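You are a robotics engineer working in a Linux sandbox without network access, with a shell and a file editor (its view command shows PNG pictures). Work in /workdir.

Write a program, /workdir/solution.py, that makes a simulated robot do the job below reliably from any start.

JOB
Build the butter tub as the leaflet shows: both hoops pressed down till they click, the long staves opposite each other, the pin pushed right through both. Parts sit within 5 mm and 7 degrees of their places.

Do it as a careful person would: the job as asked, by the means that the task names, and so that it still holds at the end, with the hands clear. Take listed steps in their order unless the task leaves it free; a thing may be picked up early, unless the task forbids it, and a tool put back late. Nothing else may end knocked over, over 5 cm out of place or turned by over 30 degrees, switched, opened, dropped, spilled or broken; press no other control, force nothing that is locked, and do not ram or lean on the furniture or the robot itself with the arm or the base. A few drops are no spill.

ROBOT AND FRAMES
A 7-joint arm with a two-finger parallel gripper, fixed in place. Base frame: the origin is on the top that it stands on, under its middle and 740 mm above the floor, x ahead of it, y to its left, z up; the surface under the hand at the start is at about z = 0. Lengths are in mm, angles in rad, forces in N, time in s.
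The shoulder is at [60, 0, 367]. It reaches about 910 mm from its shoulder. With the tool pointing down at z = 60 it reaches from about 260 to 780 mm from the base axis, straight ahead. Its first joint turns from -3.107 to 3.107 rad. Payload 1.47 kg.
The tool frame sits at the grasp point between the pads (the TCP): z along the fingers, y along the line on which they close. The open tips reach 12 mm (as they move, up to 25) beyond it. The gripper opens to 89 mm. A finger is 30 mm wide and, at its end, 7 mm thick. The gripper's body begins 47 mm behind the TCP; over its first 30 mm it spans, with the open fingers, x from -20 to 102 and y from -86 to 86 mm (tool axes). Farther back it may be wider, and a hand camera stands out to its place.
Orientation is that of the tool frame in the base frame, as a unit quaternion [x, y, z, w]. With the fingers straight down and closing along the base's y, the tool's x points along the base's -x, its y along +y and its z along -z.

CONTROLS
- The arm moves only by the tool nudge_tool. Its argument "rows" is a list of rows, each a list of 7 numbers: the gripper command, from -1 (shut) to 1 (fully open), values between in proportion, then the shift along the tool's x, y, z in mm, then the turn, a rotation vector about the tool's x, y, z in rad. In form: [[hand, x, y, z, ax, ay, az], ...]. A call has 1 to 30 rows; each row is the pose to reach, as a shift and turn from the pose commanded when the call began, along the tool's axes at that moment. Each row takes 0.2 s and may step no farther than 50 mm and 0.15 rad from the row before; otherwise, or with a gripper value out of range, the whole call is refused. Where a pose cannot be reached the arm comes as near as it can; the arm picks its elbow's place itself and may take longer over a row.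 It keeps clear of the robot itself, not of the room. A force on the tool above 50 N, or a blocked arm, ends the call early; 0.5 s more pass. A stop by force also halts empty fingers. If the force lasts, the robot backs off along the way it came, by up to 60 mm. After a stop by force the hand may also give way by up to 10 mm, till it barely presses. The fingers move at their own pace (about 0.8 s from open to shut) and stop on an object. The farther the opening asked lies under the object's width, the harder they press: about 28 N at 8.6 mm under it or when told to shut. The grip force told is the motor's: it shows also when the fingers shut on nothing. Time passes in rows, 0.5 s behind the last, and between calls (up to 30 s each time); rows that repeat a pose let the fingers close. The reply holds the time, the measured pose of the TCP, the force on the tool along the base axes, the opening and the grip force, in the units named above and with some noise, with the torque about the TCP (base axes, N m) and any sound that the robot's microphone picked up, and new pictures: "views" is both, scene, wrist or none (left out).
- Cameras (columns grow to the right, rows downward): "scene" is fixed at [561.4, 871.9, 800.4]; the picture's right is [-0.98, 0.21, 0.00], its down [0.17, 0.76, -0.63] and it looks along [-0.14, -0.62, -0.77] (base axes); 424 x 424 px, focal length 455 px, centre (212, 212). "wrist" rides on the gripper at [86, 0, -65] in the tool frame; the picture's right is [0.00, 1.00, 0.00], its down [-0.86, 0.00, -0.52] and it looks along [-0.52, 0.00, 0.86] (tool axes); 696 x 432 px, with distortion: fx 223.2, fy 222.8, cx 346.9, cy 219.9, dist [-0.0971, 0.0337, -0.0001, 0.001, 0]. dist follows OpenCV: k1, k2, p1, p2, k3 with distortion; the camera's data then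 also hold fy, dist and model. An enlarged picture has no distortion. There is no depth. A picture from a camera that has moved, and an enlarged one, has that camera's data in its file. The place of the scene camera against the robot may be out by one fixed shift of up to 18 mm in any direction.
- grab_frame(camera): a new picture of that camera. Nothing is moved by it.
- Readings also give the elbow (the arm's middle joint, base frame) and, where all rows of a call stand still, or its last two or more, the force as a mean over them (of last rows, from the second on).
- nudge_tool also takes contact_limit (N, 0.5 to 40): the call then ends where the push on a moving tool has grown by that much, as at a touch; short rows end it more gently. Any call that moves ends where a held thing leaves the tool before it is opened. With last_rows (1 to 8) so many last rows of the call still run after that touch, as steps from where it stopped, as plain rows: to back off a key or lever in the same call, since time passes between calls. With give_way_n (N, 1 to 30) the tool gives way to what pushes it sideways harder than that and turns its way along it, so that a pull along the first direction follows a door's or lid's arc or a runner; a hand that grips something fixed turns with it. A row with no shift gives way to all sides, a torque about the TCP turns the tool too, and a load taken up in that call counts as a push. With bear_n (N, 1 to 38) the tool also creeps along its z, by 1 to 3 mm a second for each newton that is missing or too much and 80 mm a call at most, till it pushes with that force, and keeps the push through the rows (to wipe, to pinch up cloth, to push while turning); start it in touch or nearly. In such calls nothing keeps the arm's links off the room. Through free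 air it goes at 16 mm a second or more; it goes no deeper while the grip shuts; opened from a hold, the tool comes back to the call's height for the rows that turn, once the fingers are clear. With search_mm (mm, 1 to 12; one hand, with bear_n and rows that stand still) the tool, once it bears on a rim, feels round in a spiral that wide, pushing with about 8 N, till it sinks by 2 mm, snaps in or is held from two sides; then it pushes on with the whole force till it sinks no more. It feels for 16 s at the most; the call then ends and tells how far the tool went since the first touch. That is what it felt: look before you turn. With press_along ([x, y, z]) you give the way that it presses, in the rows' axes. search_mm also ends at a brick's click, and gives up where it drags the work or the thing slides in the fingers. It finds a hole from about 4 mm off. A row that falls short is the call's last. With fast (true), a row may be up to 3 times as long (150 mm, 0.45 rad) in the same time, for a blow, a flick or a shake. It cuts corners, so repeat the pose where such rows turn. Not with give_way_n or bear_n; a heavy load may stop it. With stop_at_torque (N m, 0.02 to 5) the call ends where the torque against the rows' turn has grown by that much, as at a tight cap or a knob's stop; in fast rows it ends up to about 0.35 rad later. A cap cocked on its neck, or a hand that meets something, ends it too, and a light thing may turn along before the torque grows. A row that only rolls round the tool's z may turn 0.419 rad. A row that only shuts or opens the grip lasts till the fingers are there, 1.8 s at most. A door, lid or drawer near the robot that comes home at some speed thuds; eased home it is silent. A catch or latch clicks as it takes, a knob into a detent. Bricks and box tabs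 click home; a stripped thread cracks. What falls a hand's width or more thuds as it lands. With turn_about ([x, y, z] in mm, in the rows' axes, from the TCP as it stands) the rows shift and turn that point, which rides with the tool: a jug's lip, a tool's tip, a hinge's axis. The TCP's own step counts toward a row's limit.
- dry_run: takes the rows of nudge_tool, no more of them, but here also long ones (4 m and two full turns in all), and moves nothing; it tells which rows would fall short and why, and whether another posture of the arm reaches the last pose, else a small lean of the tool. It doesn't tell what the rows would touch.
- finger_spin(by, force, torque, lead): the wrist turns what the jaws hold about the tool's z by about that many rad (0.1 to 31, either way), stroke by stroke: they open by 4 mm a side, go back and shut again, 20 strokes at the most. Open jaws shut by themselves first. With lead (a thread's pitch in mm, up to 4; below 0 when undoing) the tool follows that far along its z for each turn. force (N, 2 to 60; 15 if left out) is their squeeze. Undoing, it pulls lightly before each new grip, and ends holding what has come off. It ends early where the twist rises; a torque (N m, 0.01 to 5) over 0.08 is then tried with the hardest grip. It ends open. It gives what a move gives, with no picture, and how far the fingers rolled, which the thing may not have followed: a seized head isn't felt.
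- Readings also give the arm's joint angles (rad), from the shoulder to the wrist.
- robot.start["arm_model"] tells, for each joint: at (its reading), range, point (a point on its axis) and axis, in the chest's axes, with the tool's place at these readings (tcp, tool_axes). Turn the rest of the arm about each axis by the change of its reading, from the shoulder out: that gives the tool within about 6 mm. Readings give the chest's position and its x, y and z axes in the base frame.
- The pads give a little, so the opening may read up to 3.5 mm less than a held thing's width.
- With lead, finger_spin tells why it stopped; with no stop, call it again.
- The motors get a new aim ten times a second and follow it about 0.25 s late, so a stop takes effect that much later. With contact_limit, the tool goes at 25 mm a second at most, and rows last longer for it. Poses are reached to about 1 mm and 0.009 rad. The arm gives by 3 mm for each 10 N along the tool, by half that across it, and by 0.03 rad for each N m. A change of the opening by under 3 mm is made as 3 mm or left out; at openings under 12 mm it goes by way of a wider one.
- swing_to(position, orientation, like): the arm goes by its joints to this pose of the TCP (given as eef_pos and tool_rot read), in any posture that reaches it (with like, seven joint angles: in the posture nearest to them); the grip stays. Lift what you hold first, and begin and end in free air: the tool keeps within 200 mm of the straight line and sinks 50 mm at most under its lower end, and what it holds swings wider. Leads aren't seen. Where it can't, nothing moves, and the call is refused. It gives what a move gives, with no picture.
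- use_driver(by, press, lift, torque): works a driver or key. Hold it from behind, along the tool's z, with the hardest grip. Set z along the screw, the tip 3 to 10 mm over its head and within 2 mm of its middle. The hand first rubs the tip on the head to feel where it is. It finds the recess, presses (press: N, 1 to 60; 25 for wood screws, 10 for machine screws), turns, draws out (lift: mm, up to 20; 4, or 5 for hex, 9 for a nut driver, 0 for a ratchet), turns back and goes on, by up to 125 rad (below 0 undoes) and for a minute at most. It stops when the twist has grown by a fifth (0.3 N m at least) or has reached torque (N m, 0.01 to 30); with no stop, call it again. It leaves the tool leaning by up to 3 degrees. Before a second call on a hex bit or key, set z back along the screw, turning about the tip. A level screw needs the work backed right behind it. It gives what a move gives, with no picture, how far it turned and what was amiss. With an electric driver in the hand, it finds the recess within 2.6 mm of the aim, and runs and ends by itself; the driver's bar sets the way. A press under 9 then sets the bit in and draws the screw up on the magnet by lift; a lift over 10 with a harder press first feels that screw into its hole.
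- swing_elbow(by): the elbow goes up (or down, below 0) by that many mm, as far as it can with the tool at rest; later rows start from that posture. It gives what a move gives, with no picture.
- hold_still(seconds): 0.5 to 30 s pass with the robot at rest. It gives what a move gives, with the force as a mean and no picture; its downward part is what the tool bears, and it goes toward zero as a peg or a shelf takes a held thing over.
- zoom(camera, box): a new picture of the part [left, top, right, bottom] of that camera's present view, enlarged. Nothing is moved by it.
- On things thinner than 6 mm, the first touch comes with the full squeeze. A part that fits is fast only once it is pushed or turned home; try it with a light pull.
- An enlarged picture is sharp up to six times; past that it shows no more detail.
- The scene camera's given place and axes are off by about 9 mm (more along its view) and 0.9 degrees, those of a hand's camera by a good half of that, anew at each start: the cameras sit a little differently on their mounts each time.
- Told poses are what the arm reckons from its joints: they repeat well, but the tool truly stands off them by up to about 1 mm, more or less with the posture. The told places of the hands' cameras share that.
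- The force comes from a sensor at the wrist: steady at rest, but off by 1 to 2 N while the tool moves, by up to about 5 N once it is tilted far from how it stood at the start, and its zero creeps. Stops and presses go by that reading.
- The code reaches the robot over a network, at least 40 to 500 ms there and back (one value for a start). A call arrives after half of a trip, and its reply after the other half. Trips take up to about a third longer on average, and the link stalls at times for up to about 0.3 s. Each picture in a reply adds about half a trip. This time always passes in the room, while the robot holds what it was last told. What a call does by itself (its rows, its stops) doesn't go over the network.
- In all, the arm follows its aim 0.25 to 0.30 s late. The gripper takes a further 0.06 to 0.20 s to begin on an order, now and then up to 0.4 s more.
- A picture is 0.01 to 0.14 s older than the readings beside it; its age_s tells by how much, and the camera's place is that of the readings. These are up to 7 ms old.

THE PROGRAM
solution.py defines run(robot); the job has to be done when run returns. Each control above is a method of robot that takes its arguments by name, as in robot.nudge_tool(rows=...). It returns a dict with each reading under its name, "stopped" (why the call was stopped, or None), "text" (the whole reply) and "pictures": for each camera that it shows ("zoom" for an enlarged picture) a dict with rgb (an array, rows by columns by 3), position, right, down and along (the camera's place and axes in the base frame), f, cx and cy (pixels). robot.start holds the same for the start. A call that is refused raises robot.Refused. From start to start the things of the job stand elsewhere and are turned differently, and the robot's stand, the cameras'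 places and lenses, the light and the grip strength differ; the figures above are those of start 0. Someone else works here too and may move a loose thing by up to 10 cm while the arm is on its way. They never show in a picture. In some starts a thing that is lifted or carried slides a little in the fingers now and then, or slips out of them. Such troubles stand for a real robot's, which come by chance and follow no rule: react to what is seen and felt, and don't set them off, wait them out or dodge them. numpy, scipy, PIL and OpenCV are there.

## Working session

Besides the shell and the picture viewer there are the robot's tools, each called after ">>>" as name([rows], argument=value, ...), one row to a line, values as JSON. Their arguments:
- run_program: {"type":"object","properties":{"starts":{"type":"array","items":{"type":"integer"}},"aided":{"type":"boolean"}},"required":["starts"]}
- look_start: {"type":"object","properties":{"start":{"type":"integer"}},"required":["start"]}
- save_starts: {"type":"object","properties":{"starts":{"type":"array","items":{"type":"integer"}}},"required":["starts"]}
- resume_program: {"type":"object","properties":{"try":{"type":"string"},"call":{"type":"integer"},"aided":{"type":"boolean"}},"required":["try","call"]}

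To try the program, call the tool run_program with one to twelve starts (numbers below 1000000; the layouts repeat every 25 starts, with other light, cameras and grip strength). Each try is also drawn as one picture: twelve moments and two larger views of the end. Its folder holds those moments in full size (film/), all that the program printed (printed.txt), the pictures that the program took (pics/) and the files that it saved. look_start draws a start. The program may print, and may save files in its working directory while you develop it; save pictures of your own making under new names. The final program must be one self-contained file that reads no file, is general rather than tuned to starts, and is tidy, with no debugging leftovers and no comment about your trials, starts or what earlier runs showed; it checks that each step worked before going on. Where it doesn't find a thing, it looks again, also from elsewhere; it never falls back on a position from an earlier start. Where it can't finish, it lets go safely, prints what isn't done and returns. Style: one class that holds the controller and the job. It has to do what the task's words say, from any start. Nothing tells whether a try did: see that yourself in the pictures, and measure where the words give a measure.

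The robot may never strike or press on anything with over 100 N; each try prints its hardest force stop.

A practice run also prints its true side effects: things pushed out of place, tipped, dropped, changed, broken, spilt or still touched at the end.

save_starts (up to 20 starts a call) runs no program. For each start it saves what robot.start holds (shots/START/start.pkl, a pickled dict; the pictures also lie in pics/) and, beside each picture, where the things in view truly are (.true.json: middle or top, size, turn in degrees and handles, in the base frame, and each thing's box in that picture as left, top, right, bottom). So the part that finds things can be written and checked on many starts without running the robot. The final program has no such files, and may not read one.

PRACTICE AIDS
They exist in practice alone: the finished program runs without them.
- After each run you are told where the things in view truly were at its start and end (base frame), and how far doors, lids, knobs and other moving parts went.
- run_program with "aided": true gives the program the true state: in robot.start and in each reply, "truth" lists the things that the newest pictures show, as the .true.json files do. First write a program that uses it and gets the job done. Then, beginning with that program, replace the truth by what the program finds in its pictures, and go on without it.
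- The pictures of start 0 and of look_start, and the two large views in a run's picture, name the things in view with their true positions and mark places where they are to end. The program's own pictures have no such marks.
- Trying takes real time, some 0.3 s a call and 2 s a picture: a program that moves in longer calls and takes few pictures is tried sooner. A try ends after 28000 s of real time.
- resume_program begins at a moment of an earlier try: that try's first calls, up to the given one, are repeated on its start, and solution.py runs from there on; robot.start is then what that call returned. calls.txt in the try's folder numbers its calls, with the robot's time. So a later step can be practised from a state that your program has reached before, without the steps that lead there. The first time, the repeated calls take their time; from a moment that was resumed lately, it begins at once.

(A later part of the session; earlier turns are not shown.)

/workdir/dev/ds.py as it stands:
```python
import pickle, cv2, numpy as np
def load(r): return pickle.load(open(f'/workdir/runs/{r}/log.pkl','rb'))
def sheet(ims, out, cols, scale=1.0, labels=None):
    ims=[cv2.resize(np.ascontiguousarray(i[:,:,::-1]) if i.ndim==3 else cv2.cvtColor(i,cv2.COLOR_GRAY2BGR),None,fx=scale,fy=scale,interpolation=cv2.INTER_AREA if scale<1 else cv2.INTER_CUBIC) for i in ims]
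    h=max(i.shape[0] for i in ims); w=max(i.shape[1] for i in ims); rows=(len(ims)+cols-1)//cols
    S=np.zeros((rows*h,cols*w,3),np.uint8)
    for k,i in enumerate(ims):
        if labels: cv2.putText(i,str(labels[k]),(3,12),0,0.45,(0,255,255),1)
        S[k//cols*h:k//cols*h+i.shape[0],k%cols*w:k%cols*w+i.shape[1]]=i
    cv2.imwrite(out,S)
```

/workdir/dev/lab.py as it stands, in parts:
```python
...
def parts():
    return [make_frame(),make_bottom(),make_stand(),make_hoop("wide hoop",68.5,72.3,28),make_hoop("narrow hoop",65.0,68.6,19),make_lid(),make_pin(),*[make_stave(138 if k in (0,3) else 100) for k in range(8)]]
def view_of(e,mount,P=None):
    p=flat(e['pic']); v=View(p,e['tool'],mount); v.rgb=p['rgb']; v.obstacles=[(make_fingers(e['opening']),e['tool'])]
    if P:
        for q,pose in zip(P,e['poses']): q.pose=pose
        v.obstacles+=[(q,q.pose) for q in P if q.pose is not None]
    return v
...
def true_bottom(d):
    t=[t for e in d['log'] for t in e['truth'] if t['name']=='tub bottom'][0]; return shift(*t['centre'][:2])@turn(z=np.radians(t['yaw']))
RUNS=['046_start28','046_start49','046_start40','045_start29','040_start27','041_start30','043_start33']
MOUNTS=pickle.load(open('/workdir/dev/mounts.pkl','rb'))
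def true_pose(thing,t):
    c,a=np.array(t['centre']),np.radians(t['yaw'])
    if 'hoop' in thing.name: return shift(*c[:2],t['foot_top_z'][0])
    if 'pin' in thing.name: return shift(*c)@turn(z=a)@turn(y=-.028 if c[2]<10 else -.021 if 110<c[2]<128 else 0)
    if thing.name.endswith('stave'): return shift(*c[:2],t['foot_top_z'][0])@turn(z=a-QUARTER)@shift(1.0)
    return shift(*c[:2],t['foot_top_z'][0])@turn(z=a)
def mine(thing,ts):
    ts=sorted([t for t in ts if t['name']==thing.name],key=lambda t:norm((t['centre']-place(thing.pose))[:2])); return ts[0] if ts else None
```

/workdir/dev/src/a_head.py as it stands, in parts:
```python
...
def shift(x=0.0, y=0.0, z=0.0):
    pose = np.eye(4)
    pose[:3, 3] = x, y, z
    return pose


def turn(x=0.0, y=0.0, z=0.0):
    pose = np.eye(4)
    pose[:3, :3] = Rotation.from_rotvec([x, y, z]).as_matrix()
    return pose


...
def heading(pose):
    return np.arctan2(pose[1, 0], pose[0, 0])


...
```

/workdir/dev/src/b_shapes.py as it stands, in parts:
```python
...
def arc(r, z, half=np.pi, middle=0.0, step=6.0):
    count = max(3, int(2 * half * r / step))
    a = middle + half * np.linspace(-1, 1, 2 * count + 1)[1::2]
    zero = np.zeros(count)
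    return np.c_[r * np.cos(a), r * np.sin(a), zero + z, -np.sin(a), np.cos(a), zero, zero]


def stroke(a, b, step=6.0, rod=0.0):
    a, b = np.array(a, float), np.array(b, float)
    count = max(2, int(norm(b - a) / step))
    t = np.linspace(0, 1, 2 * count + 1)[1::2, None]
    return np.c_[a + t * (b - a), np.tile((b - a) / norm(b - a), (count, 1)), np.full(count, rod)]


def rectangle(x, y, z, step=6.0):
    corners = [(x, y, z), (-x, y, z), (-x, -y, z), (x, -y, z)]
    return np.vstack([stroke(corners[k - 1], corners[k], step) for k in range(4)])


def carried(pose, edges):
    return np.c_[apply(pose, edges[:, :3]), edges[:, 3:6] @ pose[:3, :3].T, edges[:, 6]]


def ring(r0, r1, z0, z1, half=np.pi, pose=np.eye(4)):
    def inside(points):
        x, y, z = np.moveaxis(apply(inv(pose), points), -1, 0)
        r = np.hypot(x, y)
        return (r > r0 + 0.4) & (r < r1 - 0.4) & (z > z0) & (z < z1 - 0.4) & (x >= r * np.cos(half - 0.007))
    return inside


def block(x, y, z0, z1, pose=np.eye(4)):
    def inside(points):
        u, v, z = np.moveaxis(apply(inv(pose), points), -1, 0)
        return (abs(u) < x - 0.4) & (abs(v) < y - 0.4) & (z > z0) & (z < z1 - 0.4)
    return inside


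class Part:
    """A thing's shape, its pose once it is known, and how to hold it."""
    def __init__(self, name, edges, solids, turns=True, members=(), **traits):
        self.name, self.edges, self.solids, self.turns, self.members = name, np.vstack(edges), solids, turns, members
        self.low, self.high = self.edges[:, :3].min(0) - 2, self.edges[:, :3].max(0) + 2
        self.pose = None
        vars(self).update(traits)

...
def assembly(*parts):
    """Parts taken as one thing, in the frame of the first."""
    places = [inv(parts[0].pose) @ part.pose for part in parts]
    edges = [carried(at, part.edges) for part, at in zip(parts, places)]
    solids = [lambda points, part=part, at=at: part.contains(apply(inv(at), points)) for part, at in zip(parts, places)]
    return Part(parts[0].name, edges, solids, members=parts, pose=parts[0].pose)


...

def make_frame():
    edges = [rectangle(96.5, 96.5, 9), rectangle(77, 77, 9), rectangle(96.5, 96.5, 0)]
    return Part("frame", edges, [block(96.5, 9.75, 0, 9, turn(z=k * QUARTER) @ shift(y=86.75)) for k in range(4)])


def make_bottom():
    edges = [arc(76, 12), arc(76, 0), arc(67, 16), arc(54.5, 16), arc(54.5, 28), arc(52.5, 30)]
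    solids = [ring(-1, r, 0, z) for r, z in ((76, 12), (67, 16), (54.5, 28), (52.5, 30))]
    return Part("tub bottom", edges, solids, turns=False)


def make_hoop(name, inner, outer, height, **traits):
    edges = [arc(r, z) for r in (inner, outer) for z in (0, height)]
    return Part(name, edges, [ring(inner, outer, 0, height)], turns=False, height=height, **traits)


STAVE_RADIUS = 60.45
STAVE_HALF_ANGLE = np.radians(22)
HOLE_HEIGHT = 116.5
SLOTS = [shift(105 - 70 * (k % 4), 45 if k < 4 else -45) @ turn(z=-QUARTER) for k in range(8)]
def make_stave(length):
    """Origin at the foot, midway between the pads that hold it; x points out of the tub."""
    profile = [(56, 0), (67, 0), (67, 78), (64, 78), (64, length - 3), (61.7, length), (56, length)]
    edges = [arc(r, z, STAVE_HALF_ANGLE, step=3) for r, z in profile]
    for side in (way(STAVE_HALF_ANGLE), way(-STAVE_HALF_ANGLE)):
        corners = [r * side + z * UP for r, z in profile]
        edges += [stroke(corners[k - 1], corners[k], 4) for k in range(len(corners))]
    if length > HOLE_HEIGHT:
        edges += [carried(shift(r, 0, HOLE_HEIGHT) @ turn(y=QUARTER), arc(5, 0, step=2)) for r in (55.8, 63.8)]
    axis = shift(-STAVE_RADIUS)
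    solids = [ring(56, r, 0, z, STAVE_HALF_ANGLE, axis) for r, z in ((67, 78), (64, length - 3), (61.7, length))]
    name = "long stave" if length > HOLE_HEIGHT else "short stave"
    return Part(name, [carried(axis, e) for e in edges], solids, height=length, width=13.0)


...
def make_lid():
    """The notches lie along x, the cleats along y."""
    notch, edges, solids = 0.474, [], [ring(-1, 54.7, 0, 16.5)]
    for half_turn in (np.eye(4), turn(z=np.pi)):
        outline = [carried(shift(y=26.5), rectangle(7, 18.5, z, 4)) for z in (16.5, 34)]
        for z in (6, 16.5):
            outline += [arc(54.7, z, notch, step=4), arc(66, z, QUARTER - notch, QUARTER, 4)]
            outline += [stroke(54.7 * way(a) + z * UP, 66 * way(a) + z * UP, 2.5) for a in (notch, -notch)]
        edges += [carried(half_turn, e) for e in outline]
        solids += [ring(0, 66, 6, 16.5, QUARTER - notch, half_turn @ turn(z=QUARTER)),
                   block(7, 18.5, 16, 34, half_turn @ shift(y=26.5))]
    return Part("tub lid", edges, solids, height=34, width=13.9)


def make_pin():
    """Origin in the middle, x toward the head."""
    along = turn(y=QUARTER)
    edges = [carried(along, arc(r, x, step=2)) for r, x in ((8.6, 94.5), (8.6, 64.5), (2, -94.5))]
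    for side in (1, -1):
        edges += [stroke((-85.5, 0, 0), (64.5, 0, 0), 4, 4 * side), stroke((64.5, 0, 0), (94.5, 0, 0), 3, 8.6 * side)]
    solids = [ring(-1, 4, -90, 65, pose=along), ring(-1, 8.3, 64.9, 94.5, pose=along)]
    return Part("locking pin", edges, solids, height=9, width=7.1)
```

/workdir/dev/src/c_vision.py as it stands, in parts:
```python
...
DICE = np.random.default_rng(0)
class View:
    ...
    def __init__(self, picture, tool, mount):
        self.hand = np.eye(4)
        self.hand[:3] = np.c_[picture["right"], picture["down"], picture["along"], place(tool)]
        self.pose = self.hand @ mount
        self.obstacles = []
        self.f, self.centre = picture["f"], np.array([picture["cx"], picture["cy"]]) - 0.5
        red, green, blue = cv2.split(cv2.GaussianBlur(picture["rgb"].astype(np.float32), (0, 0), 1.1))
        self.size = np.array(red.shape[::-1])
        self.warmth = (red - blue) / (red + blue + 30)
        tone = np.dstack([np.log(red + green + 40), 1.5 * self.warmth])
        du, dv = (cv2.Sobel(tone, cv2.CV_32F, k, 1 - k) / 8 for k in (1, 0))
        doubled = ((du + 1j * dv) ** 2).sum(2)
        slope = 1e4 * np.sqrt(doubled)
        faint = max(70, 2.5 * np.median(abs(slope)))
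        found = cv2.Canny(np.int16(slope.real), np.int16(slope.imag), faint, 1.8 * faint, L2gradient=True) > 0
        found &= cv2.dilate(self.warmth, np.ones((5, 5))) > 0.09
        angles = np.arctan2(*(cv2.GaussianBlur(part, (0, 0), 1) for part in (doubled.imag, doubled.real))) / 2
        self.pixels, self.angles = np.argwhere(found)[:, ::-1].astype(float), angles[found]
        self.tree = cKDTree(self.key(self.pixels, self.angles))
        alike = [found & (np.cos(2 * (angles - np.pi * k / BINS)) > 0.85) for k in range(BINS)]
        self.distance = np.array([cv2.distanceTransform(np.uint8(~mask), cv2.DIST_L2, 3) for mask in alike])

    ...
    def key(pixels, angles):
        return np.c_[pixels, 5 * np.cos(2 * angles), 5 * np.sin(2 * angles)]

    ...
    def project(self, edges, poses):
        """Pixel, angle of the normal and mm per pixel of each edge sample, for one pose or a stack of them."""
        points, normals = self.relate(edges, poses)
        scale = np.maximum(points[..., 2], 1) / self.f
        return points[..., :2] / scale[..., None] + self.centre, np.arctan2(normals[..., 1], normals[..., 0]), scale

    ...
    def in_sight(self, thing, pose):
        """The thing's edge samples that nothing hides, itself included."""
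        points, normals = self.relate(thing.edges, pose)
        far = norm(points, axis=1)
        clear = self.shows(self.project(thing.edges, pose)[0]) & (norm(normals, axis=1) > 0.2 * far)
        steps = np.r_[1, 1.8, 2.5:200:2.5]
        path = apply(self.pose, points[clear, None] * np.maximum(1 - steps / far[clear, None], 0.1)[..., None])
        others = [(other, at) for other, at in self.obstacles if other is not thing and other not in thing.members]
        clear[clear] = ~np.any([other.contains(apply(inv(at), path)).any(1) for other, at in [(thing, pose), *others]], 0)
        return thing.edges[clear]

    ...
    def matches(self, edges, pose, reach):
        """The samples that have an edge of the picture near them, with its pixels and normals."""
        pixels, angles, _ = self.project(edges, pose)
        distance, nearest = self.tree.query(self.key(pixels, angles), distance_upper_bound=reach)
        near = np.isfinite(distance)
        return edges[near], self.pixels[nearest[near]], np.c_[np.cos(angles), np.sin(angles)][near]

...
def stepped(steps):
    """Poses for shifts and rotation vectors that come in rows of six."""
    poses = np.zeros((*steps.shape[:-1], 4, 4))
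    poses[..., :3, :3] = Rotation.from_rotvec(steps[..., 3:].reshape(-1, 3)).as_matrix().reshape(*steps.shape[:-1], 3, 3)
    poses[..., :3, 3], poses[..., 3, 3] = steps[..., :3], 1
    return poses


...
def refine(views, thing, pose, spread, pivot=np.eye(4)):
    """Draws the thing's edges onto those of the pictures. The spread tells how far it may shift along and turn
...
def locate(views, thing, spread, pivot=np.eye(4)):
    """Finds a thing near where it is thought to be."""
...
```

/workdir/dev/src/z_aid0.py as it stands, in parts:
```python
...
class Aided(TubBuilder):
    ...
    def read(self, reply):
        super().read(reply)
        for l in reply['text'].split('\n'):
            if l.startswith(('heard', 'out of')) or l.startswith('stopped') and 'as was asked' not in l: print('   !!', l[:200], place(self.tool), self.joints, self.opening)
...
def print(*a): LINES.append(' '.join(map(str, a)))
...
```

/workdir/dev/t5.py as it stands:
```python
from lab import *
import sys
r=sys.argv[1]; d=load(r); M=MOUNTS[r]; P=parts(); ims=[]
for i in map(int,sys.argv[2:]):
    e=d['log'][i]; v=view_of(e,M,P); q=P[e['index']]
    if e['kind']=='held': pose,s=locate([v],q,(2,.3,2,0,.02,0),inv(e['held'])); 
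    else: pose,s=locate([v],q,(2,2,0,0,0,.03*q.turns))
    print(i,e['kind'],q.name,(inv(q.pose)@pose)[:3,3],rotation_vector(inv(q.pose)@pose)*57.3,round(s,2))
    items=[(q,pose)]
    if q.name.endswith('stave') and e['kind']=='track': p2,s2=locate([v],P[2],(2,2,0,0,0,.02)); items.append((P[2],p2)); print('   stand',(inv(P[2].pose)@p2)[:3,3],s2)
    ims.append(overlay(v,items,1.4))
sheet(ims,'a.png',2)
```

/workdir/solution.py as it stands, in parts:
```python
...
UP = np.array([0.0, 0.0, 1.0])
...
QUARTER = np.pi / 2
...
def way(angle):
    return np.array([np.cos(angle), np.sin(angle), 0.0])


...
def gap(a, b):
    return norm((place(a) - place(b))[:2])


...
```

View /workdir/dev/a.png

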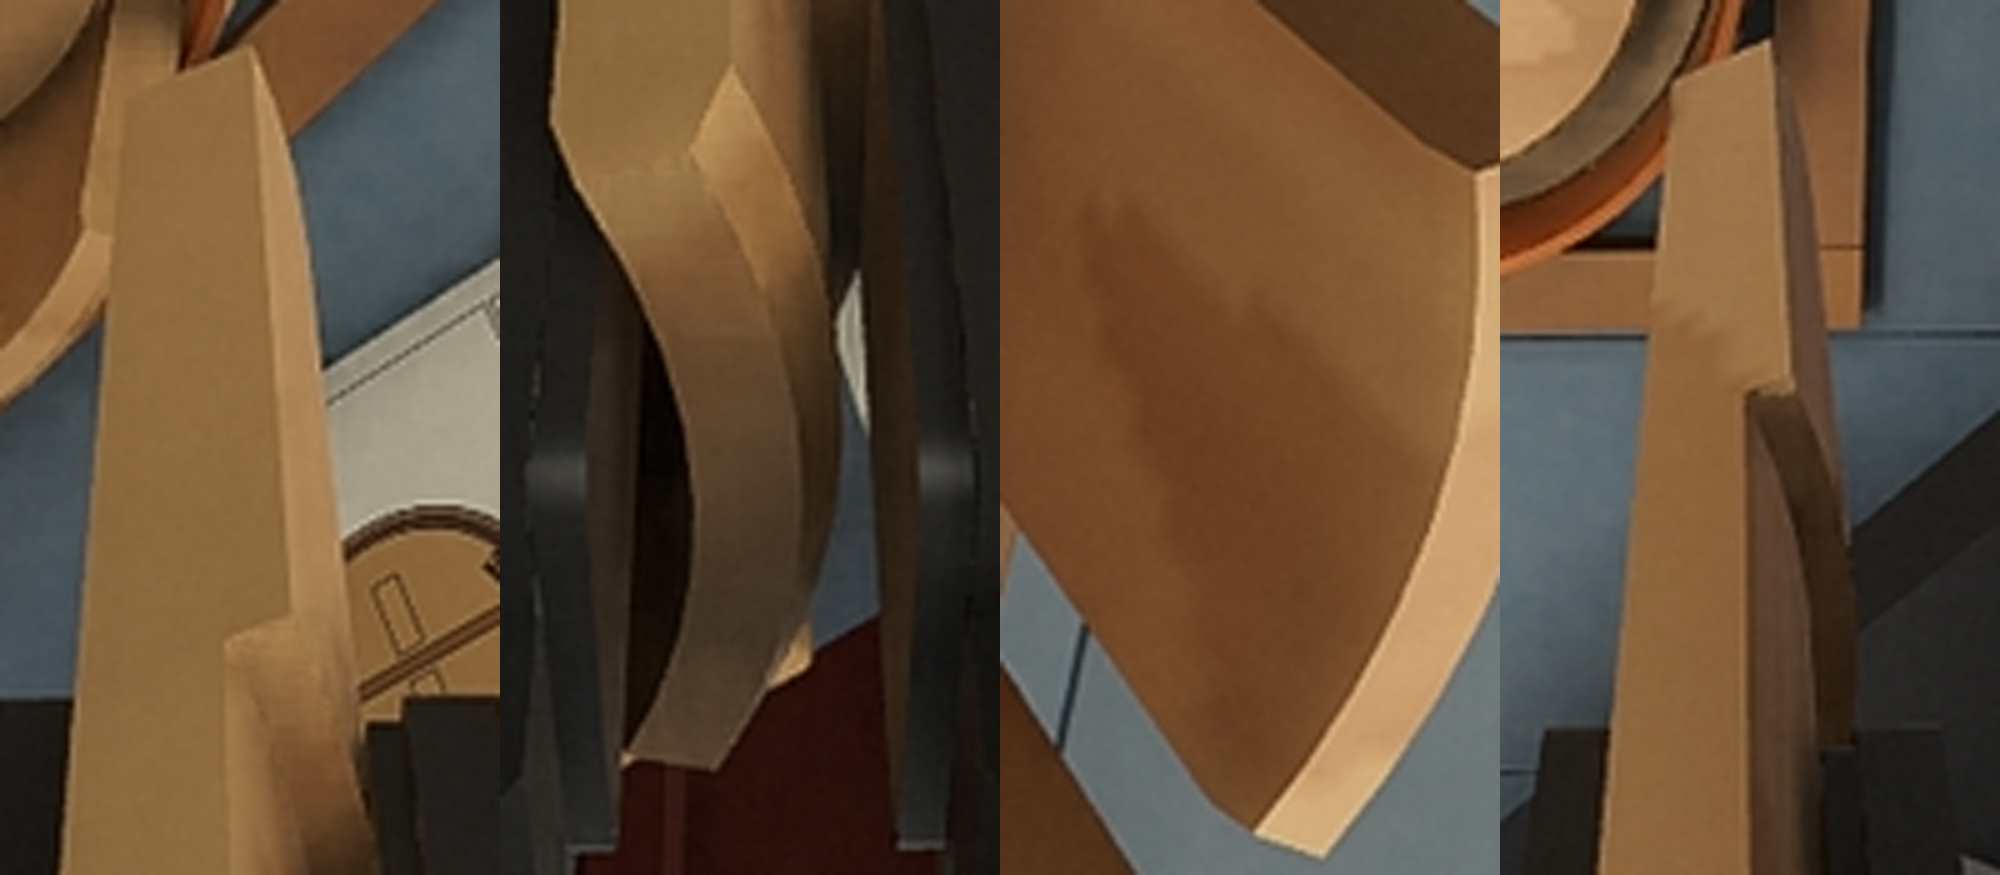

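```bash
cd /workdir/dev; cat > shapefit.py <<'E'
from lab import *
def shapefit(make,x0,items,iters=4,prior=1.0):
    """items: (view, original part, arg, pose, spread, pivot)"""
    x=np.array(x0,float); poses=[it[3] for it in items]
    for it in range(iters):
        H=np.eye(len(x))/prior**2; g=-(x-x0)/prior**2; allr=[]
        for k,(v,q,arg,_,spread,piv) in enumerate(items):
            th=make(x,arg); th.members=(q,); spread=np.array(spread,float)
            poses[k],s=refine([v],th,poses[k],spread,piv)
            if s<.45: continue
            th.edges=np.c_[th.edges,np.arange(len(th.edges))][:,:8]
            idx=th.edges[:,7].astype(int); E=th.edges[:,:7].copy(); th.edges=E
            vis=v.in_sight(th,poses[k]); ed,px,n=v.matches(vis,poses[k],3)
            lut={tuple(r):i for i,r in enumerate(E)}; ix=[lut[tuple(r)] for r in ed]
            f=lambda E,pose:((v.project(E[ix],pose)[0]-px)*n).sum(1)
            r=f(E,poses[k]); w=1/(1+(r/.8)**2); allr+=list(abs(r))
            A=[]
            for j in range(len(x)):
                for eps in (1e-4,-1e-4):
                    y=x.copy(); y[j]+=eps; E2=make(y,arg).edges
                    if len(E2)==len(E): A.append((f(E2,poses[k])-r)/eps); break
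                else: A.append(r*0)
            A=np.array(A).T; B=np.array([(f(E,poses[k]@piv@stepped(1e-3*spread*e)@inv(piv))-r)/1e-3 for e in np.eye(6)]).T
            W=w[:,None]; S=inv(B.T@(W*B)+np.eye(6)); AB=A.T@(W*B)
            H+=A.T@(W*A)-AB@S@AB.T; g+=-A.T@(w*r)+AB@S@(B.T@(w*r))
        x=x+np.linalg.solve(H,g); print(x,'med',np.median(allr).round(2),len(allr))
    print('sd',np.sqrt(np.diag(inv(H)))); return x
def gather(names,runs,kinds,every=1):
    items=[]
    for r in runs:
        d=load(r); P=parts(); n=0
        for e in d['log']:
            if e['kind'] not in kinds or e['name'] not in names: continue
            n+=1
            if n%every: continue
            v=view_of(e,MOUNTS[r],P); q=P[e['index']]
            if e['kind']=='held': sp,piv=(2,.5,2,.01,.02,.01),inv(e['held'])
            else:
                sp,piv=(2,2,0,0,0,.03*q.turns),np.eye(4); t=mine(q,e['truth'])
                if t is None: continue
                q.pose=true_pose(q,t)
                if 'hoop' in q.name: sp=(2,2,0,0,0,0)
            pose,s=locate([v],q,sp,piv); del v.distance
            v.agreement=lambda ed,p,t,v=v: np.isfinite(v.tree.query(v.key(*v.project(ed,p)[:2]),distance_upper_bound=2.5)[0])*1.0
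            items.append((v,q,getattr(q,'height',0),pose,sp,piv))
            if q.name=='stave stand' and 'long stave' in names:
                items.pop()
                for k,st in enumerate(P[7:]): items.append((v,st,st.height,pose@SLOTS[k]@shift(1,0,8),(2,2,0,0,0,.03),np.eye(4)))
    return items
E
cat > t6.py <<'E'
from shapefit import *
def mk(x,length):
    ri,ro,ru,zs,co,ro2,ci,ri2,ha,rh,dz,rf=x; half=np.radians(ha); length=length+dz
    profile=[(ri,0),(rf,0),(ro,zs),(ru,zs),(ru,length-co),(ro2,length),(ri2,length),(ri,length-ci)]
    edges=[arc(r,z,half,step=3) for r,z in profile]
    for side in (way(half),way(-half)):
        c=[r*side+z*UP for r,z in profile]; edges+=[stroke(c[k-1],c[k],3) for k in range(len(c))]
    if length>120: edges+=[carried(shift(r,0,rh)@turn(y=QUARTER),arc(5,0,step=2)) for r in (ri-.2,ru-.2)]
    axis=shift(-STAVE_RADIUS)
    solids=[ring(a,r,0,z,half,axis) for a,r,z in ((ri,ro,zs),(ri,ru,length-co),(ri2,ro2,length))]
    return Part('stave',[carried(axis,e) for e in edges],solids)
items=gather(('long stave','short stave','stave stand'),['046_start28','046_start49','045_start29'],('found','track','held'),1)
print(len(items))
shapefit(mk,[56,67,64,78,3,61.7,3,57.3,22,116.5,0,67],items,5)
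E
python t6.py
```

```text
107
[ 55.94  67.2   63.9   77.71   3.01  61.79   2.86  57.09  21.99 117.4   -0.19  67.24] med 0.46 15304
[ 55.91  67.31  63.88  77.12   3.04  61.85   2.85  56.98  22.03 117.57  -0.67  67.34] med 0.35 15353
[ 55.88  67.36  63.87  76.65   3.09  61.86   2.86  56.93  22.06 117.63  -1.04  67.38] med 0.31 15476
[ 55.86  67.39  63.87  76.36   3.13  61.87   2.87  56.9   22.08 117.71  -1.26  67.4 ] med 0.31 15461
[ 55.85  67.39  63.86  76.19   3.14  61.86   2.87  56.88  22.09 117.82  -1.38  67.39] med 0.3 15371
sd [0.06 0.06 0.06 0.12 0.04 0.06 0.05 0.06 0.03 0.47 0.1  0.07]
```

```bash
cd /workdir/dev; python - <<'E'
s=open('src/c_vision.py').read()
old=s[s.index('        red, green, blue ='):s.index('        slope = 1e4')]
new='''        image = cv2.GaussianBlur(picture["rgb"].astype(np.float32), (0, 0), 1.1)
        self.size = np.array(image.shape[1::-1])
        self.warmth = (image[..., 0] - image[..., 2]) / (image[..., 0] + image[..., 2] + 30)
        light = cv2.GaussianBlur(image.mean(2), (0, 0), 4)[..., None] + 25
        du, dv = (cv2.Sobel(image, cv2.CV_32F, k, 1 - k) / (8 * light) for k in (1, 0))
        doubled = ((du + 1j * dv) ** 2).mean(2)
'''
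open('src/c_vision.py','w').write(s.replace(old,new))
s=open('src/b_shapes.py').read()
old=s[s.index('    profile = [(56, 0)'):s.index('    name = "long stave"')]
new='''    profile = [(56, 0), (67.3, 0), (67.3, 77.5), (63.8, 77.5), (63.8, length - 3), (61.8, length), (57, length),
               (56, length - 3)]
    edges = [arc(r, z, STAVE_HALF_ANGLE, step=3) for r, z in profile[:-1]]
    for side in (way(STAVE_HALF_ANGLE), way(-STAVE_HALF_ANGLE)):
        corners = [r * side + z * UP for r, z in profile]
        edges += [stroke(a, b, 4 if norm(a - b) > 15 else 1.2) for a, b in zip(corners, np.roll(corners, 1, 0))]
    if length > HOLE_HEIGHT:
        edges += [carried(shift(r, 0, HOLE_HEIGHT) @ turn(y=QUARTER), arc(5, 0, step=2)) for r in (55.8, 63.6)]
    axis = shift(-STAVE_RADIUS)
    solids = [ring(*size, STAVE_HALF_ANGLE, axis)
              for size in ((56, 67.3, 0, 77.5), (56, 63.8, 0, length - 3), (57, 61.8, 0, length))]
'''
open('src/b_shapes.py','w').write(s.replace(old,new))
E
cat > t7.py <<'E'
from lab import *
def mk(x):
    o,i,zt,r1,z1,r2,z2,r3,z3,r4,z4=x
    return [rectangle(o,o,zt,6.1),rectangle(i,i,zt,6.1),rectangle(o,o,0,6.1),arc(r1,z1),arc(r1,0),arc(r2,z2),arc(r3,z2),arc(r3,z3),arc(r4,z4)]
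x0=np.array([96.5,77,9,76,12,67,16,54.5,28,52.5,30.]); E0=np.vstack(mk(x0))
dE=np.array([(np.vstack(mk(x0+1e-4*e))-E0)/1e-4 for e in np.eye(len(x0))])
runs=[]
for r in RUNS:
    d=load(r); P=parts(); V=[]
    for e in d['log'][:34]:
        if e['kind'] in('held','spot','slide'): continue
        v=view_of(e,MOUNTS[r],P); P[0].pose=P[1].pose=true_bottom(d); base=assembly(P[0],P[1]); base.edges=E0
        ed=v.in_sight(base,base.pose)
        if len(ed)<150 or 'dist' in e['pic'] and e['kind']!='wide': continue
        lut={tuple(q):i for i,q in enumerate(E0)}; del v.distance; V.append((v,np.array([lut[tuple(q)] for q in ed])))
    runs.append([r,V,true_bottom(d),np.zeros(11)]); print(r,len(V))
x=np.zeros(len(x0)); nb=len(mk(x0)[0])*2+len(mk(x0)[1])
def edges(x,y):
    E=E0+np.tensordot(x,dE,1); E[nb:,:2]+=y[9:11]; return E
def pose_of(run,v,y): v.pose=v.hand@MOUNTS[run[0]]@stepped(y[:6]*[1,1,1,1e-3,1e-3,1e-3]); return run[2]@shift(*y[6:8])@turn(z=y[8]*1e-3)
for reach in (5,4,3,3,3):
    obs=[]
    for k,run in enumerate(runs):
        E=edges(x,run[3])
        for v,ix in run[1]:
            pose=pose_of(run,v,run[3]); u,a,_=v.project(E[ix],pose); dd,nn=v.tree.query(v.key(u,a),distance_upper_bound=reach); ok=np.isfinite(dd)
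            obs.append((k,v,ix[ok],v.pixels[nn[ok]],np.c_[np.cos(a),np.sin(a)][ok]))
    def res(z):
        out=[z[:11]*2]
        for k,v,ix,px,n in obs:
            y=z[11+11*k:22+11*k]; out.append(((v.project(edges(z[:11],y)[ix],pose_of(runs[k],v,y))[0]-px)*n).sum(1))
        return np.concatenate(out)
    R=least_squares(res,np.concatenate([x]+[r[3] for r in runs]),loss='cauchy',f_scale=.8,max_nfev=4); x=R.x[:11]
    for k,run in enumerate(runs): run[3]=R.x[11+11*k:22+11*k]
    print(x0+x,np.median(abs(R.fun)))
for run in runs: print(run[0],run[3]); MOUNTS[run[0]]=MOUNTS[run[0]]@stepped(run[3][:6]*[1,1,1,1e-3,1e-3,1e-3])
pickle.dump(MOUNTS,open('mounts.pkl','wb'))
E
time python t7.py
```

```text
046_start28 13
046_start49 10
046_start40 11
045_start29 13
040_start27 13
041_start30 14
043_start33 8
[96.79 77.02  8.33 75.99 11.82 66.97 15.57 54.42 27.59 52.67 29.76] 0.45798513430077736
[96.86 77.03  8.11 75.98 11.72 66.91 15.34 54.39 27.38 52.69 29.67] 0.4251218588971703
[96.87 77.03  8.04 75.98 11.69 66.84 15.21 54.38 27.31 52.69 29.65] 0.40570288389477077
[96.87 77.03  8.02 75.98 11.68 66.77 15.14 54.37 27.29 52.69 29.63] 0.4042924404932501
[96.87 77.03  8.01 75.98 11.68 66.7  15.1  54.37 27.28 52.69 29.63] 0.4035467957723238
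046_start28 [-0.36 -0.65  0.05 -0.64  1.44 -0.82  0.37 -0.43  1.82 -0.12  0.56]
046_start49 [-0.   -0.55  0.02 -0.75  0.32 -1.35  0.6  -0.14  0.6   0.02  0.07]
046_start40 [-0.03 -0.45 -0.08 -0.42 -0.03  0.46 -0.23  0.11 -0.47  0.07 -0.05]
045_start29 [-0.52 -0.75 -0.03 -1.63  1.31  1.91 -0.01  0.64  0.44 -0.27  0.16]
040_start27 [ 0.49  0.3  -0.09  2.5  -0.42 -1.19 -0.09 -0.48  0.87 -0.28  0.5 ]
041_start30 [-0.52  0.79  0.08  3.57  1.79  0.34 -0.35  0.57  0.36  0.39 -0.14]
043_start33 [ 0.06 -0.53  0.08 -0.72 -0.43  0.6   0.04 -0.39  0.93 -0.1   0.25]
real	0m40.654s
user	0m42.984s
sys	0m1.178s
```

```bash
cd /workdir/dev; python - <<'E'
s=open('src/b_shapes.py').read()
old=s[s.index('def make_frame'):s.index('def make_hoop')]
new='''def make_frame():
    edges = [rectangle(96.9, 96.9, 8.2), rectangle(77, 77, 8.2), rectangle(96.9, 96.9, 0)]
    return Part("frame", edges, [block(97, 10, 0, 8, turn(z=k * QUARTER) @ shift(y=87)) for k in range(4)])


def make_bottom():
    steps = [(76, 11.9), (66.7, 15.4), (54.4, 27.5), (52.7, 29.9)]
    edges = [arc(r, z) for r, z in [(76, 0), (54.4, 15.4), *steps]]
    return Part("tub bottom", edges, [ring(-1, r, 0, z) for r, z in steps], turns=False)


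'''
open('src/b_shapes.py','w').write(s.replace(old,new))
E
cat > t6.py <<'E'
from shapefit import *
R=['046_start28','046_start49','045_start29','046_start40','040_start27','041_start30']
def mk(x,h):
    a,b,c,d,t=x
    return Part('hoop',[arc(a,0),arc(b,0),arc(c,t),arc(d,t)],[ring(max(a,c),min(b,d),0,t)])
for n,x in (('wide hoop',[68.5,72.3,68.5,72.3,28]),('narrow hoop',[65,68.6,65,68.6,19])):
    items=gather((n,),R,('found','track')); print(n,len(items)); shapefit(mk,x,items,3)
def mk(x,h):
    notch,r0,r1,z0,z1,cy,cx,cl,zt=x; notch/=50; edges,solids=[],[ring(-1,r0,0,z1)]
    for half_turn in (np.eye(4), turn(z=np.pi)):
        outline = [carried(shift(y=cy), rectangle(cx, cl, z, 4.1)) for z in (z1, zt)]
        for z in (z0, z1):
            outline += [arc(r0, z, notch, step=4), arc(r1, z, QUARTER - notch, QUARTER, 4)]
            outline += [stroke(r0 * way(a) + z * UP, r1 * way(a) + z * UP, 2.5) for a in (notch, -notch)]
        edges += [carried(half_turn, e) for e in outline]
        solids += [ring(0, r1, z0, z1, QUARTER - notch, half_turn @ turn(z=QUARTER)), block(cx, cl, 16, zt, half_turn @ shift(y=cy))]
    return Part('lid',edges,solids)
items=gather(('tub lid',),R,('found','track')); print(len(items)); shapefit(mk,[.474*50,54.7,66,6,16.5,26.5,7,18.5,34],items,4,3)
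E
python t6.py; python t5.py 046_start28 101 103 18 117
```

```text
wide hoop 21
[68.5  72.25 68.73 72.22 27.64] med 0.6 3646
[68.5  72.24 68.93 72.18 27.41] med 0.44 3733
[68.5  72.24 69.05 72.18 27.28] med 0.33 3781
sd [0.02 0.04 0.02 0.02 0.04]
narrow hoop 3
[64.98 68.42 65.11 68.46 18.82] med 0.59 540
[64.98 68.34 65.25 68.39 18.71] med 0.39 550
[64.97 68.28 65.31 68.36 18.67] med 0.31 553
sd [0.05 0.09 0.05 0.05 0.08]
5
[23.68 54.31 65.6   6.86 16.87 26.46  6.9  18.37 34.53] med 0.61 721
[23.66 53.64 64.84  8.63 18.16 26.26  6.76 18.06 35.56] med 0.6 762
[23.67 53.24 64.28  9.73 19.08 26.08  6.64 17.89 36.28] med 0.57 857
[23.69 53.1  64.06 10.1  19.39 25.93  6.57 17.86 36.34] med 0.48 862
sd [0.04 0.09 0.1  0.33 0.27 0.09 0.03 0.07 0.27]
101 track tub lid [-1.01 -0.27  0.  ] [0.   0.   1.11] 0.5
103 held tub lid [-0.89 -0.69 -2.76] [-0.21  0.   -0.  ] 0.74
18 track locking pin [-1.22 -1.08  0.  ] [0.   0.   0.18] 0.73
117 held locking pin [-3.6   0.44 -3.92] [ 0.   -1.02  0.  ] 0.83
```

View /workdir/dev/a.png

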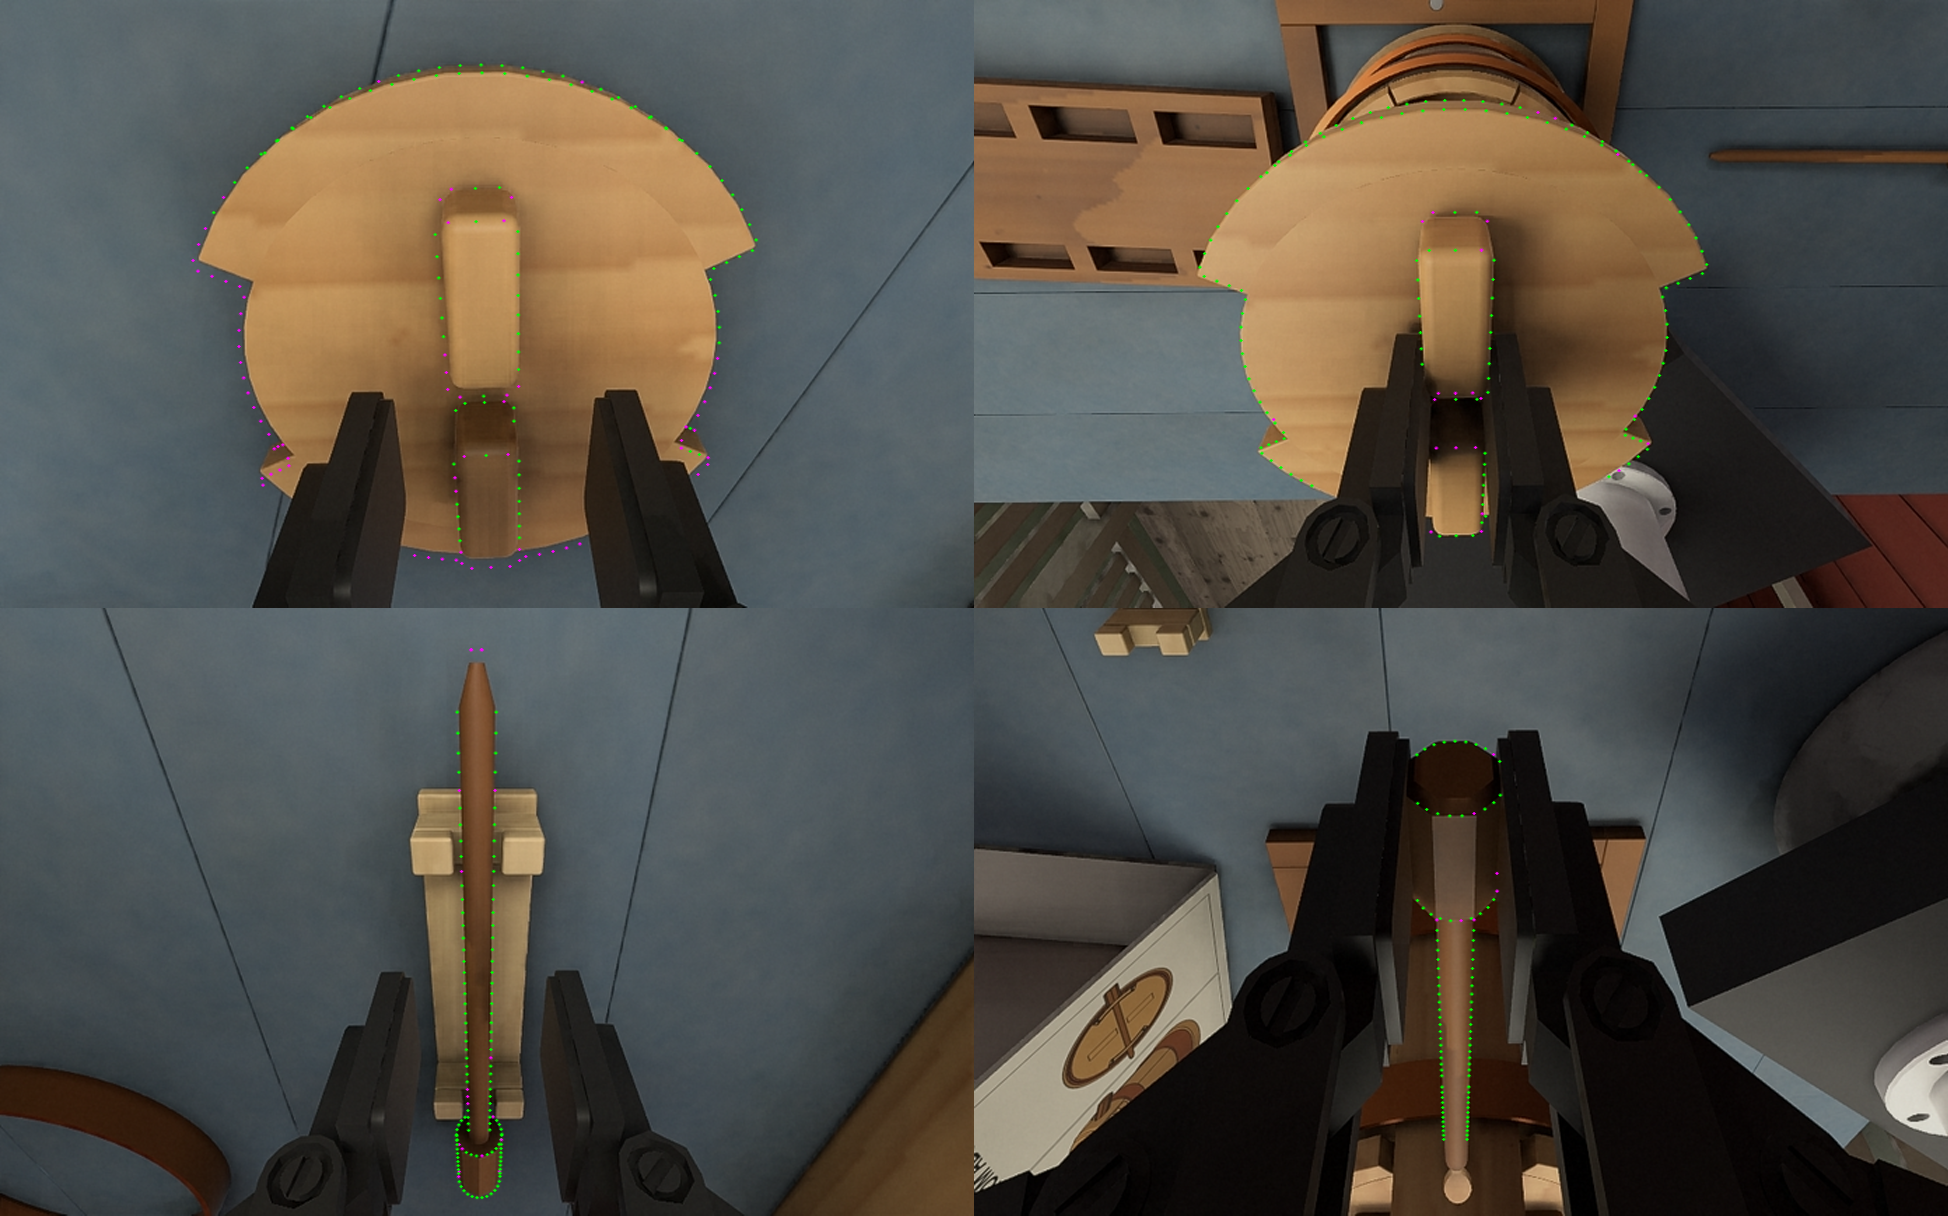

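```bash
cd /workdir/dev; cat > t6.py <<'E'
from shapefit import *
import json
for s in (0,1,2):
  print([ (t['name'],t['size'],t['foot_top_z']) for t in json.load(open(f'../shots/{s}/pics/000_scene.true.json')) if 'lid' in t['name'] or 'pin' in t['name']] if 0 else [(t['name'],t['size'],t['foot_top_z']) for e in load(RUNS[s])['log'][:7] for t in e['truth'] if 'lid' in t['name'] or 'pin' in t['name']][:4])
R=['046_start28','046_start49','045_start29','046_start40','040_start27','041_start30']
def mk(x,h):
    notch,r0,z0,z1,cy,cx,cl,zt=x; r1=66; notch/=50; edges,solids=[],[ring(-1,r0,0,z1)]
    for half_turn in (np.eye(4), turn(z=np.pi)):
        outline = [carried(shift(y=cy), rectangle(cx, cl, z, 4.1)) for z in (z1, zt)]
        for z in (z0, z1):
            outline += [arc(r0, z, notch, step=4), arc(r1, z, QUARTER - notch, QUARTER, 4)]
            outline += [stroke(r0 * way(a) + z * UP, r1 * way(a) + z * UP, 2.5) for a in (notch, -notch)]
        edges += [carried(half_turn, e) for e in outline]
        solids += [ring(0, r1, z0, z1, QUARTER - notch, half_turn @ turn(z=QUARTER)), block(cx, cl, z1-1, zt, half_turn @ shift(y=cy))]
    return Part('lid',edges,solids)
items=gather(('tub lid',),R,('found','track')); print(len(items)); shapefit(mk,[.474*50,54.7,4,14.5,26.5,7,18.5,33],items,5,3)
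def mk(x,h):
    rh,x0,rt,xt,rs,xc=x; x1=94
    along = turn(y=QUARTER)
    edges = [carried(along, arc(r, x, step=2)) for r, x in ((rh, x1), (rh, x0), (rt, xt))]
    for side in (1, -1):
        edges += [stroke((xc, 0, 0), (x0, 0, 0), 4.1, rs * side), stroke((x0, 0, 0), (x1, 0, 0), 3.1, rh * side)]
        c=stroke((xt,0,0),(xc,0,0),2.1); c[:,6]=side*np.interp(c[:,0],[xt,xc],[rt,rs]); edges.append(c)
    solids = [ring(-1, rs, xc, x0+1, pose=along), ring(-1, rh-.2, x0+.4, x1, pose=along)]
    return Part('pin',edges,solids)
items=gather(('locking pin',),R,('found','track')); print(len(items)); shapefit(mk,[8.6,64.5,2,-93,4,-84],items,5,3)
E
python t6.py
```

```text
[('tub lid', [118.0, 132.0, 34.0], [0.0, 34.0]), ('locking pin', [189.0, 18.0, 18.0], [13.0, 31.0]), ('tub lid', [118.0, 132.0, 34.0], [0.0, 34.0]), ('locking pin', [189.0, 18.0, 18.0], [13.0, 31.0])]
[('tub lid', [118.0, 132.0, 34.0], [0.0, 34.0]), ('locking pin', [189.0, 18.0, 18.0], [-6.0, 19.0]), ('tub lid', [118.0, 132.0, 34.0], [0.0, 34.0]), ('locking pin', [189.0, 18.0, 18.0], [-6.0, 19.0])]
[('tub lid', [118.0, 132.0, 34.0], [0.0, 34.0]), ('locking pin', [189.0, 18.0, 18.0], [13.0, 31.0]), ('tub lid', [118.0, 132.0, 34.0], [0.0, 34.0]), ('locking pin', [189.0, 18.0, 18.0], [13.0, 31.0])]
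5
[23.69 54.69  4.38 14.16 26.53  6.87 18.44 32.49] med 0.64 903
[23.67 54.68  4.56 13.95 26.52  6.8  18.46 32.11] med 0.48 884
[23.67 54.69  4.63 13.83 26.54  6.74 18.42 31.8 ] med 0.42 917
[23.66 54.69  4.69 13.75 26.55  6.7  18.34 31.54] med 0.42 899
[23.66 54.7   4.75 13.7  26.56  6.68 18.31 31.4 ] med 0.39 906
sd [0.04 0.04 0.22 0.06 0.06 0.03 0.06 0.11]
47
[  8.61  64.49   1.9  -93.04   3.84 -83.83] med 0.45 5333
[  8.62  64.49   1.75 -93.11   3.78 -83.8 ] med 0.35 5400
[  8.63  64.49   1.66 -93.15   3.76 -83.62] med 0.34 5427
[  8.63  64.48   1.61 -93.19   3.75 -83.54] med 0.34 5434
[  8.63  64.48   1.57 -93.21   3.74 -83.32] med 0.34 5435
sd [0.01 0.03 0.06 0.09 0.01 1.14]
```

```bash
cd /workdir/dev; python - <<'E'
s=open('src/b_shapes.py').read()
s=s.replace('''    edges = [arc(r, z) for r in (inner, outer) for z in (0, height)]
''','''    edges = [arc(inner, 0), arc(outer, 0), arc(inner + 0.4, height - 0.4), arc(outer, height - 0.4)]
''').replace('[ring(inner, outer, 0, height)]','[ring(inner, outer, 0, height - 0.4)]')
s=s.replace('[ring(-1, 54.7, 0, 16.5)]','[ring(-1, 54.7, 0, 13.8)]').replace('rectangle(7, 18.5, z, 4)) for z in (16.5, 34)]','rectangle(6.8, 18.4, z, 4)) for z in (13.8, 31.5)]').replace('for z in (6, 16.5):','for z in (4.7, 13.8):').replace('ring(0, 66, 6, 16.5,','ring(0, 66, 4.7, 13.8,').replace('block(7, 18.5, 16, 34,','block(6.8, 18.4, 13, 31.5,')
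old=s[s.index('    along = turn(y=QUARTER)\n'):s.index('    return Part("locking pin"')]
new='''    along = turn(y=QUARTER)
    edges = [carried(along, arc(r, x, step=step)) for r, x, step in ((8.6, 93.3, 2), (8.6, 63.8, 2), (1.6, -93.9, 0.7))]
    for side in (1, -1):
        edges += [stroke((-84, 0, 0), (63.8, 0, 0), 4, 3.75 * side), stroke((63.8, 0, 0), (93.3, 0, 0), 3, 8.6 * side),
                  stroke((-93.9, 0, 0), (-84, 0, 0), 2, side * np.linspace(1.9, 3.5, 4))]
    solids = [ring(-1, 3.75, -84, 65, pose=along), ring(-1, 8.4, 64.2, 93.3, pose=along)]
'''
s=s.replace(old,new).replace('np.full(count, rod)]','np.zeros(count) + rod]')
s=s.replace("self.edges[:, :3].min(0) - 2","self.edges[:, :3].min(0) - 2")
open('src/b_shapes.py','w').write(s)
s=open('src/c_vision.py').read().replace('> 0.2 * far','> 0.12 * far'); open('src/c_vision.py','w').write(s)
s=open('lab.py').read().replace('68.5,72.3,28','68.5,72.2,28').replace('65.0,68.6,19','65.0,68.4,19'); open('lab.py','w').write(s)
E
cat > t8.py <<'E'
from lab import *
import sys,collections
R=collections.defaultdict(list)
for r in RUNS:
    d=load(r); M=MOUNTS[r]; P=parts()
    for i,e in enumerate(d['log']):
        if e['kind'] not in ('found','track','inspect'): continue
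        v=view_of(e,M,P); q=P[e['index']]; t=mine(q,e['truth'])
        if t is None: continue
        T=true_pose(q,t); 
        if gap(T,q.pose)>8: continue
        q.pose=T@shift(*DICE.normal(size=2)*3)@turn(z=DICE.normal()*.03*q.turns); t0=time.time()
        pose,s=locate([v],q,(5,5,0,0,0,.05*q.turns)); D=inv(T)@pose
        R[q.name,e['kind']].append([*D[:2,3],heading(D)*57.3,s,time.time()-t0])
        if s<.45 or gap(T,pose)>2.5: print(r,i,e['kind'],q.name,D[:2,3],round(heading(D)*57.3,1),round(s,2),'tilt',t['tilt'])
for k,a in R.items(): a=np.array(a); print(k,len(a),'mean',a.mean(0),'sd',a.std(0)[:3],'min s',a[:,3].min().round(2))
E
python t8.py
```

```text
046_start28 92 track locking pin [-2.89  0.13] 0.2 0.69 tilt 23
('wide hoop', 'found') 8 mean [0.37 0.14 0.   0.79 0.17] sd [0.75 0.56 0.  ] min s 0.75
('wide hoop', 'track') 15 mean [ 0.1  -0.28  0.    0.75  0.21] sd [0.38 0.44 0.  ] min s 0.67
('wide hoop', 'inspect') 7 mean [ 0.03 -0.06  0.    0.84  0.22] sd [0.45 0.36 0.  ] min s 0.83
('locking pin', 'found') 12 mean [ 0.32 -0.29  0.15  0.7   0.23] sd [1.05 0.61 0.35] min s 0.67
('locking pin', 'track') 38 mean [ 0.42 -0.01  0.18  0.73  0.24] sd [0.78 0.58 0.3 ] min s 0.66
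('locking pin', 'inspect') 8 mean [ 0.3  -0.    0.18  0.7   0.25] sd [0.52 0.5  0.27] min s 0.67
('stave stand', 'found') 5 mean [-0.39  0.43  0.22  0.79  0.29] sd [0.49 0.82 0.13] min s 0.76
('long stave', 'track') 18 mean [-0.21  0.14  0.12  0.77  0.25] sd [0.61 0.56 0.17] min s 0.68
('long stave', 'inspect') 8 mean [-0.14  0.17 -0.16  0.73  0.25] sd [0.31 0.53 0.31] min s 0.69
('short stave', 'track') 34 mean [-0.16 -0.19  0.16  0.81  0.23] sd [0.49 0.71 0.13] min s 0.69
('short stave', 'inspect') 14 mean [0.01 0.02 0.27 0.74 0.22] sd [0.35 0.73 0.53] min s 0.64
('narrow hoop', 'found') 1 mean [-1.17  0.28  0.    0.82  0.2 ] sd [0. 0. 0.] min s 0.82
('narrow hoop', 'track') 2 mean [-0.54 -0.24  0.    0.81  0.19] sd [0.12 0.27 0.  ] min s 0.81
('narrow hoop', 'inspect') 1 mean [-0.91 -0.08  0.    0.79  0.22] sd [0. 0. 0.] min s 0.79
('tub lid', 'found') 2 mean [-0.09 -0.17  0.04  0.78  0.25] sd [0.   0.06 0.12] min s 0.77
('tub lid', 'track') 3 mean [-0.18 -0.4   0.52  0.71  0.25] sd [0.8  0.08 0.2 ] min s 0.6
('tub lid', 'inspect') 1 mean [-0.3  -1.17  0.14  0.77  0.27] sd [0. 0. 0.] min s 0.77
```

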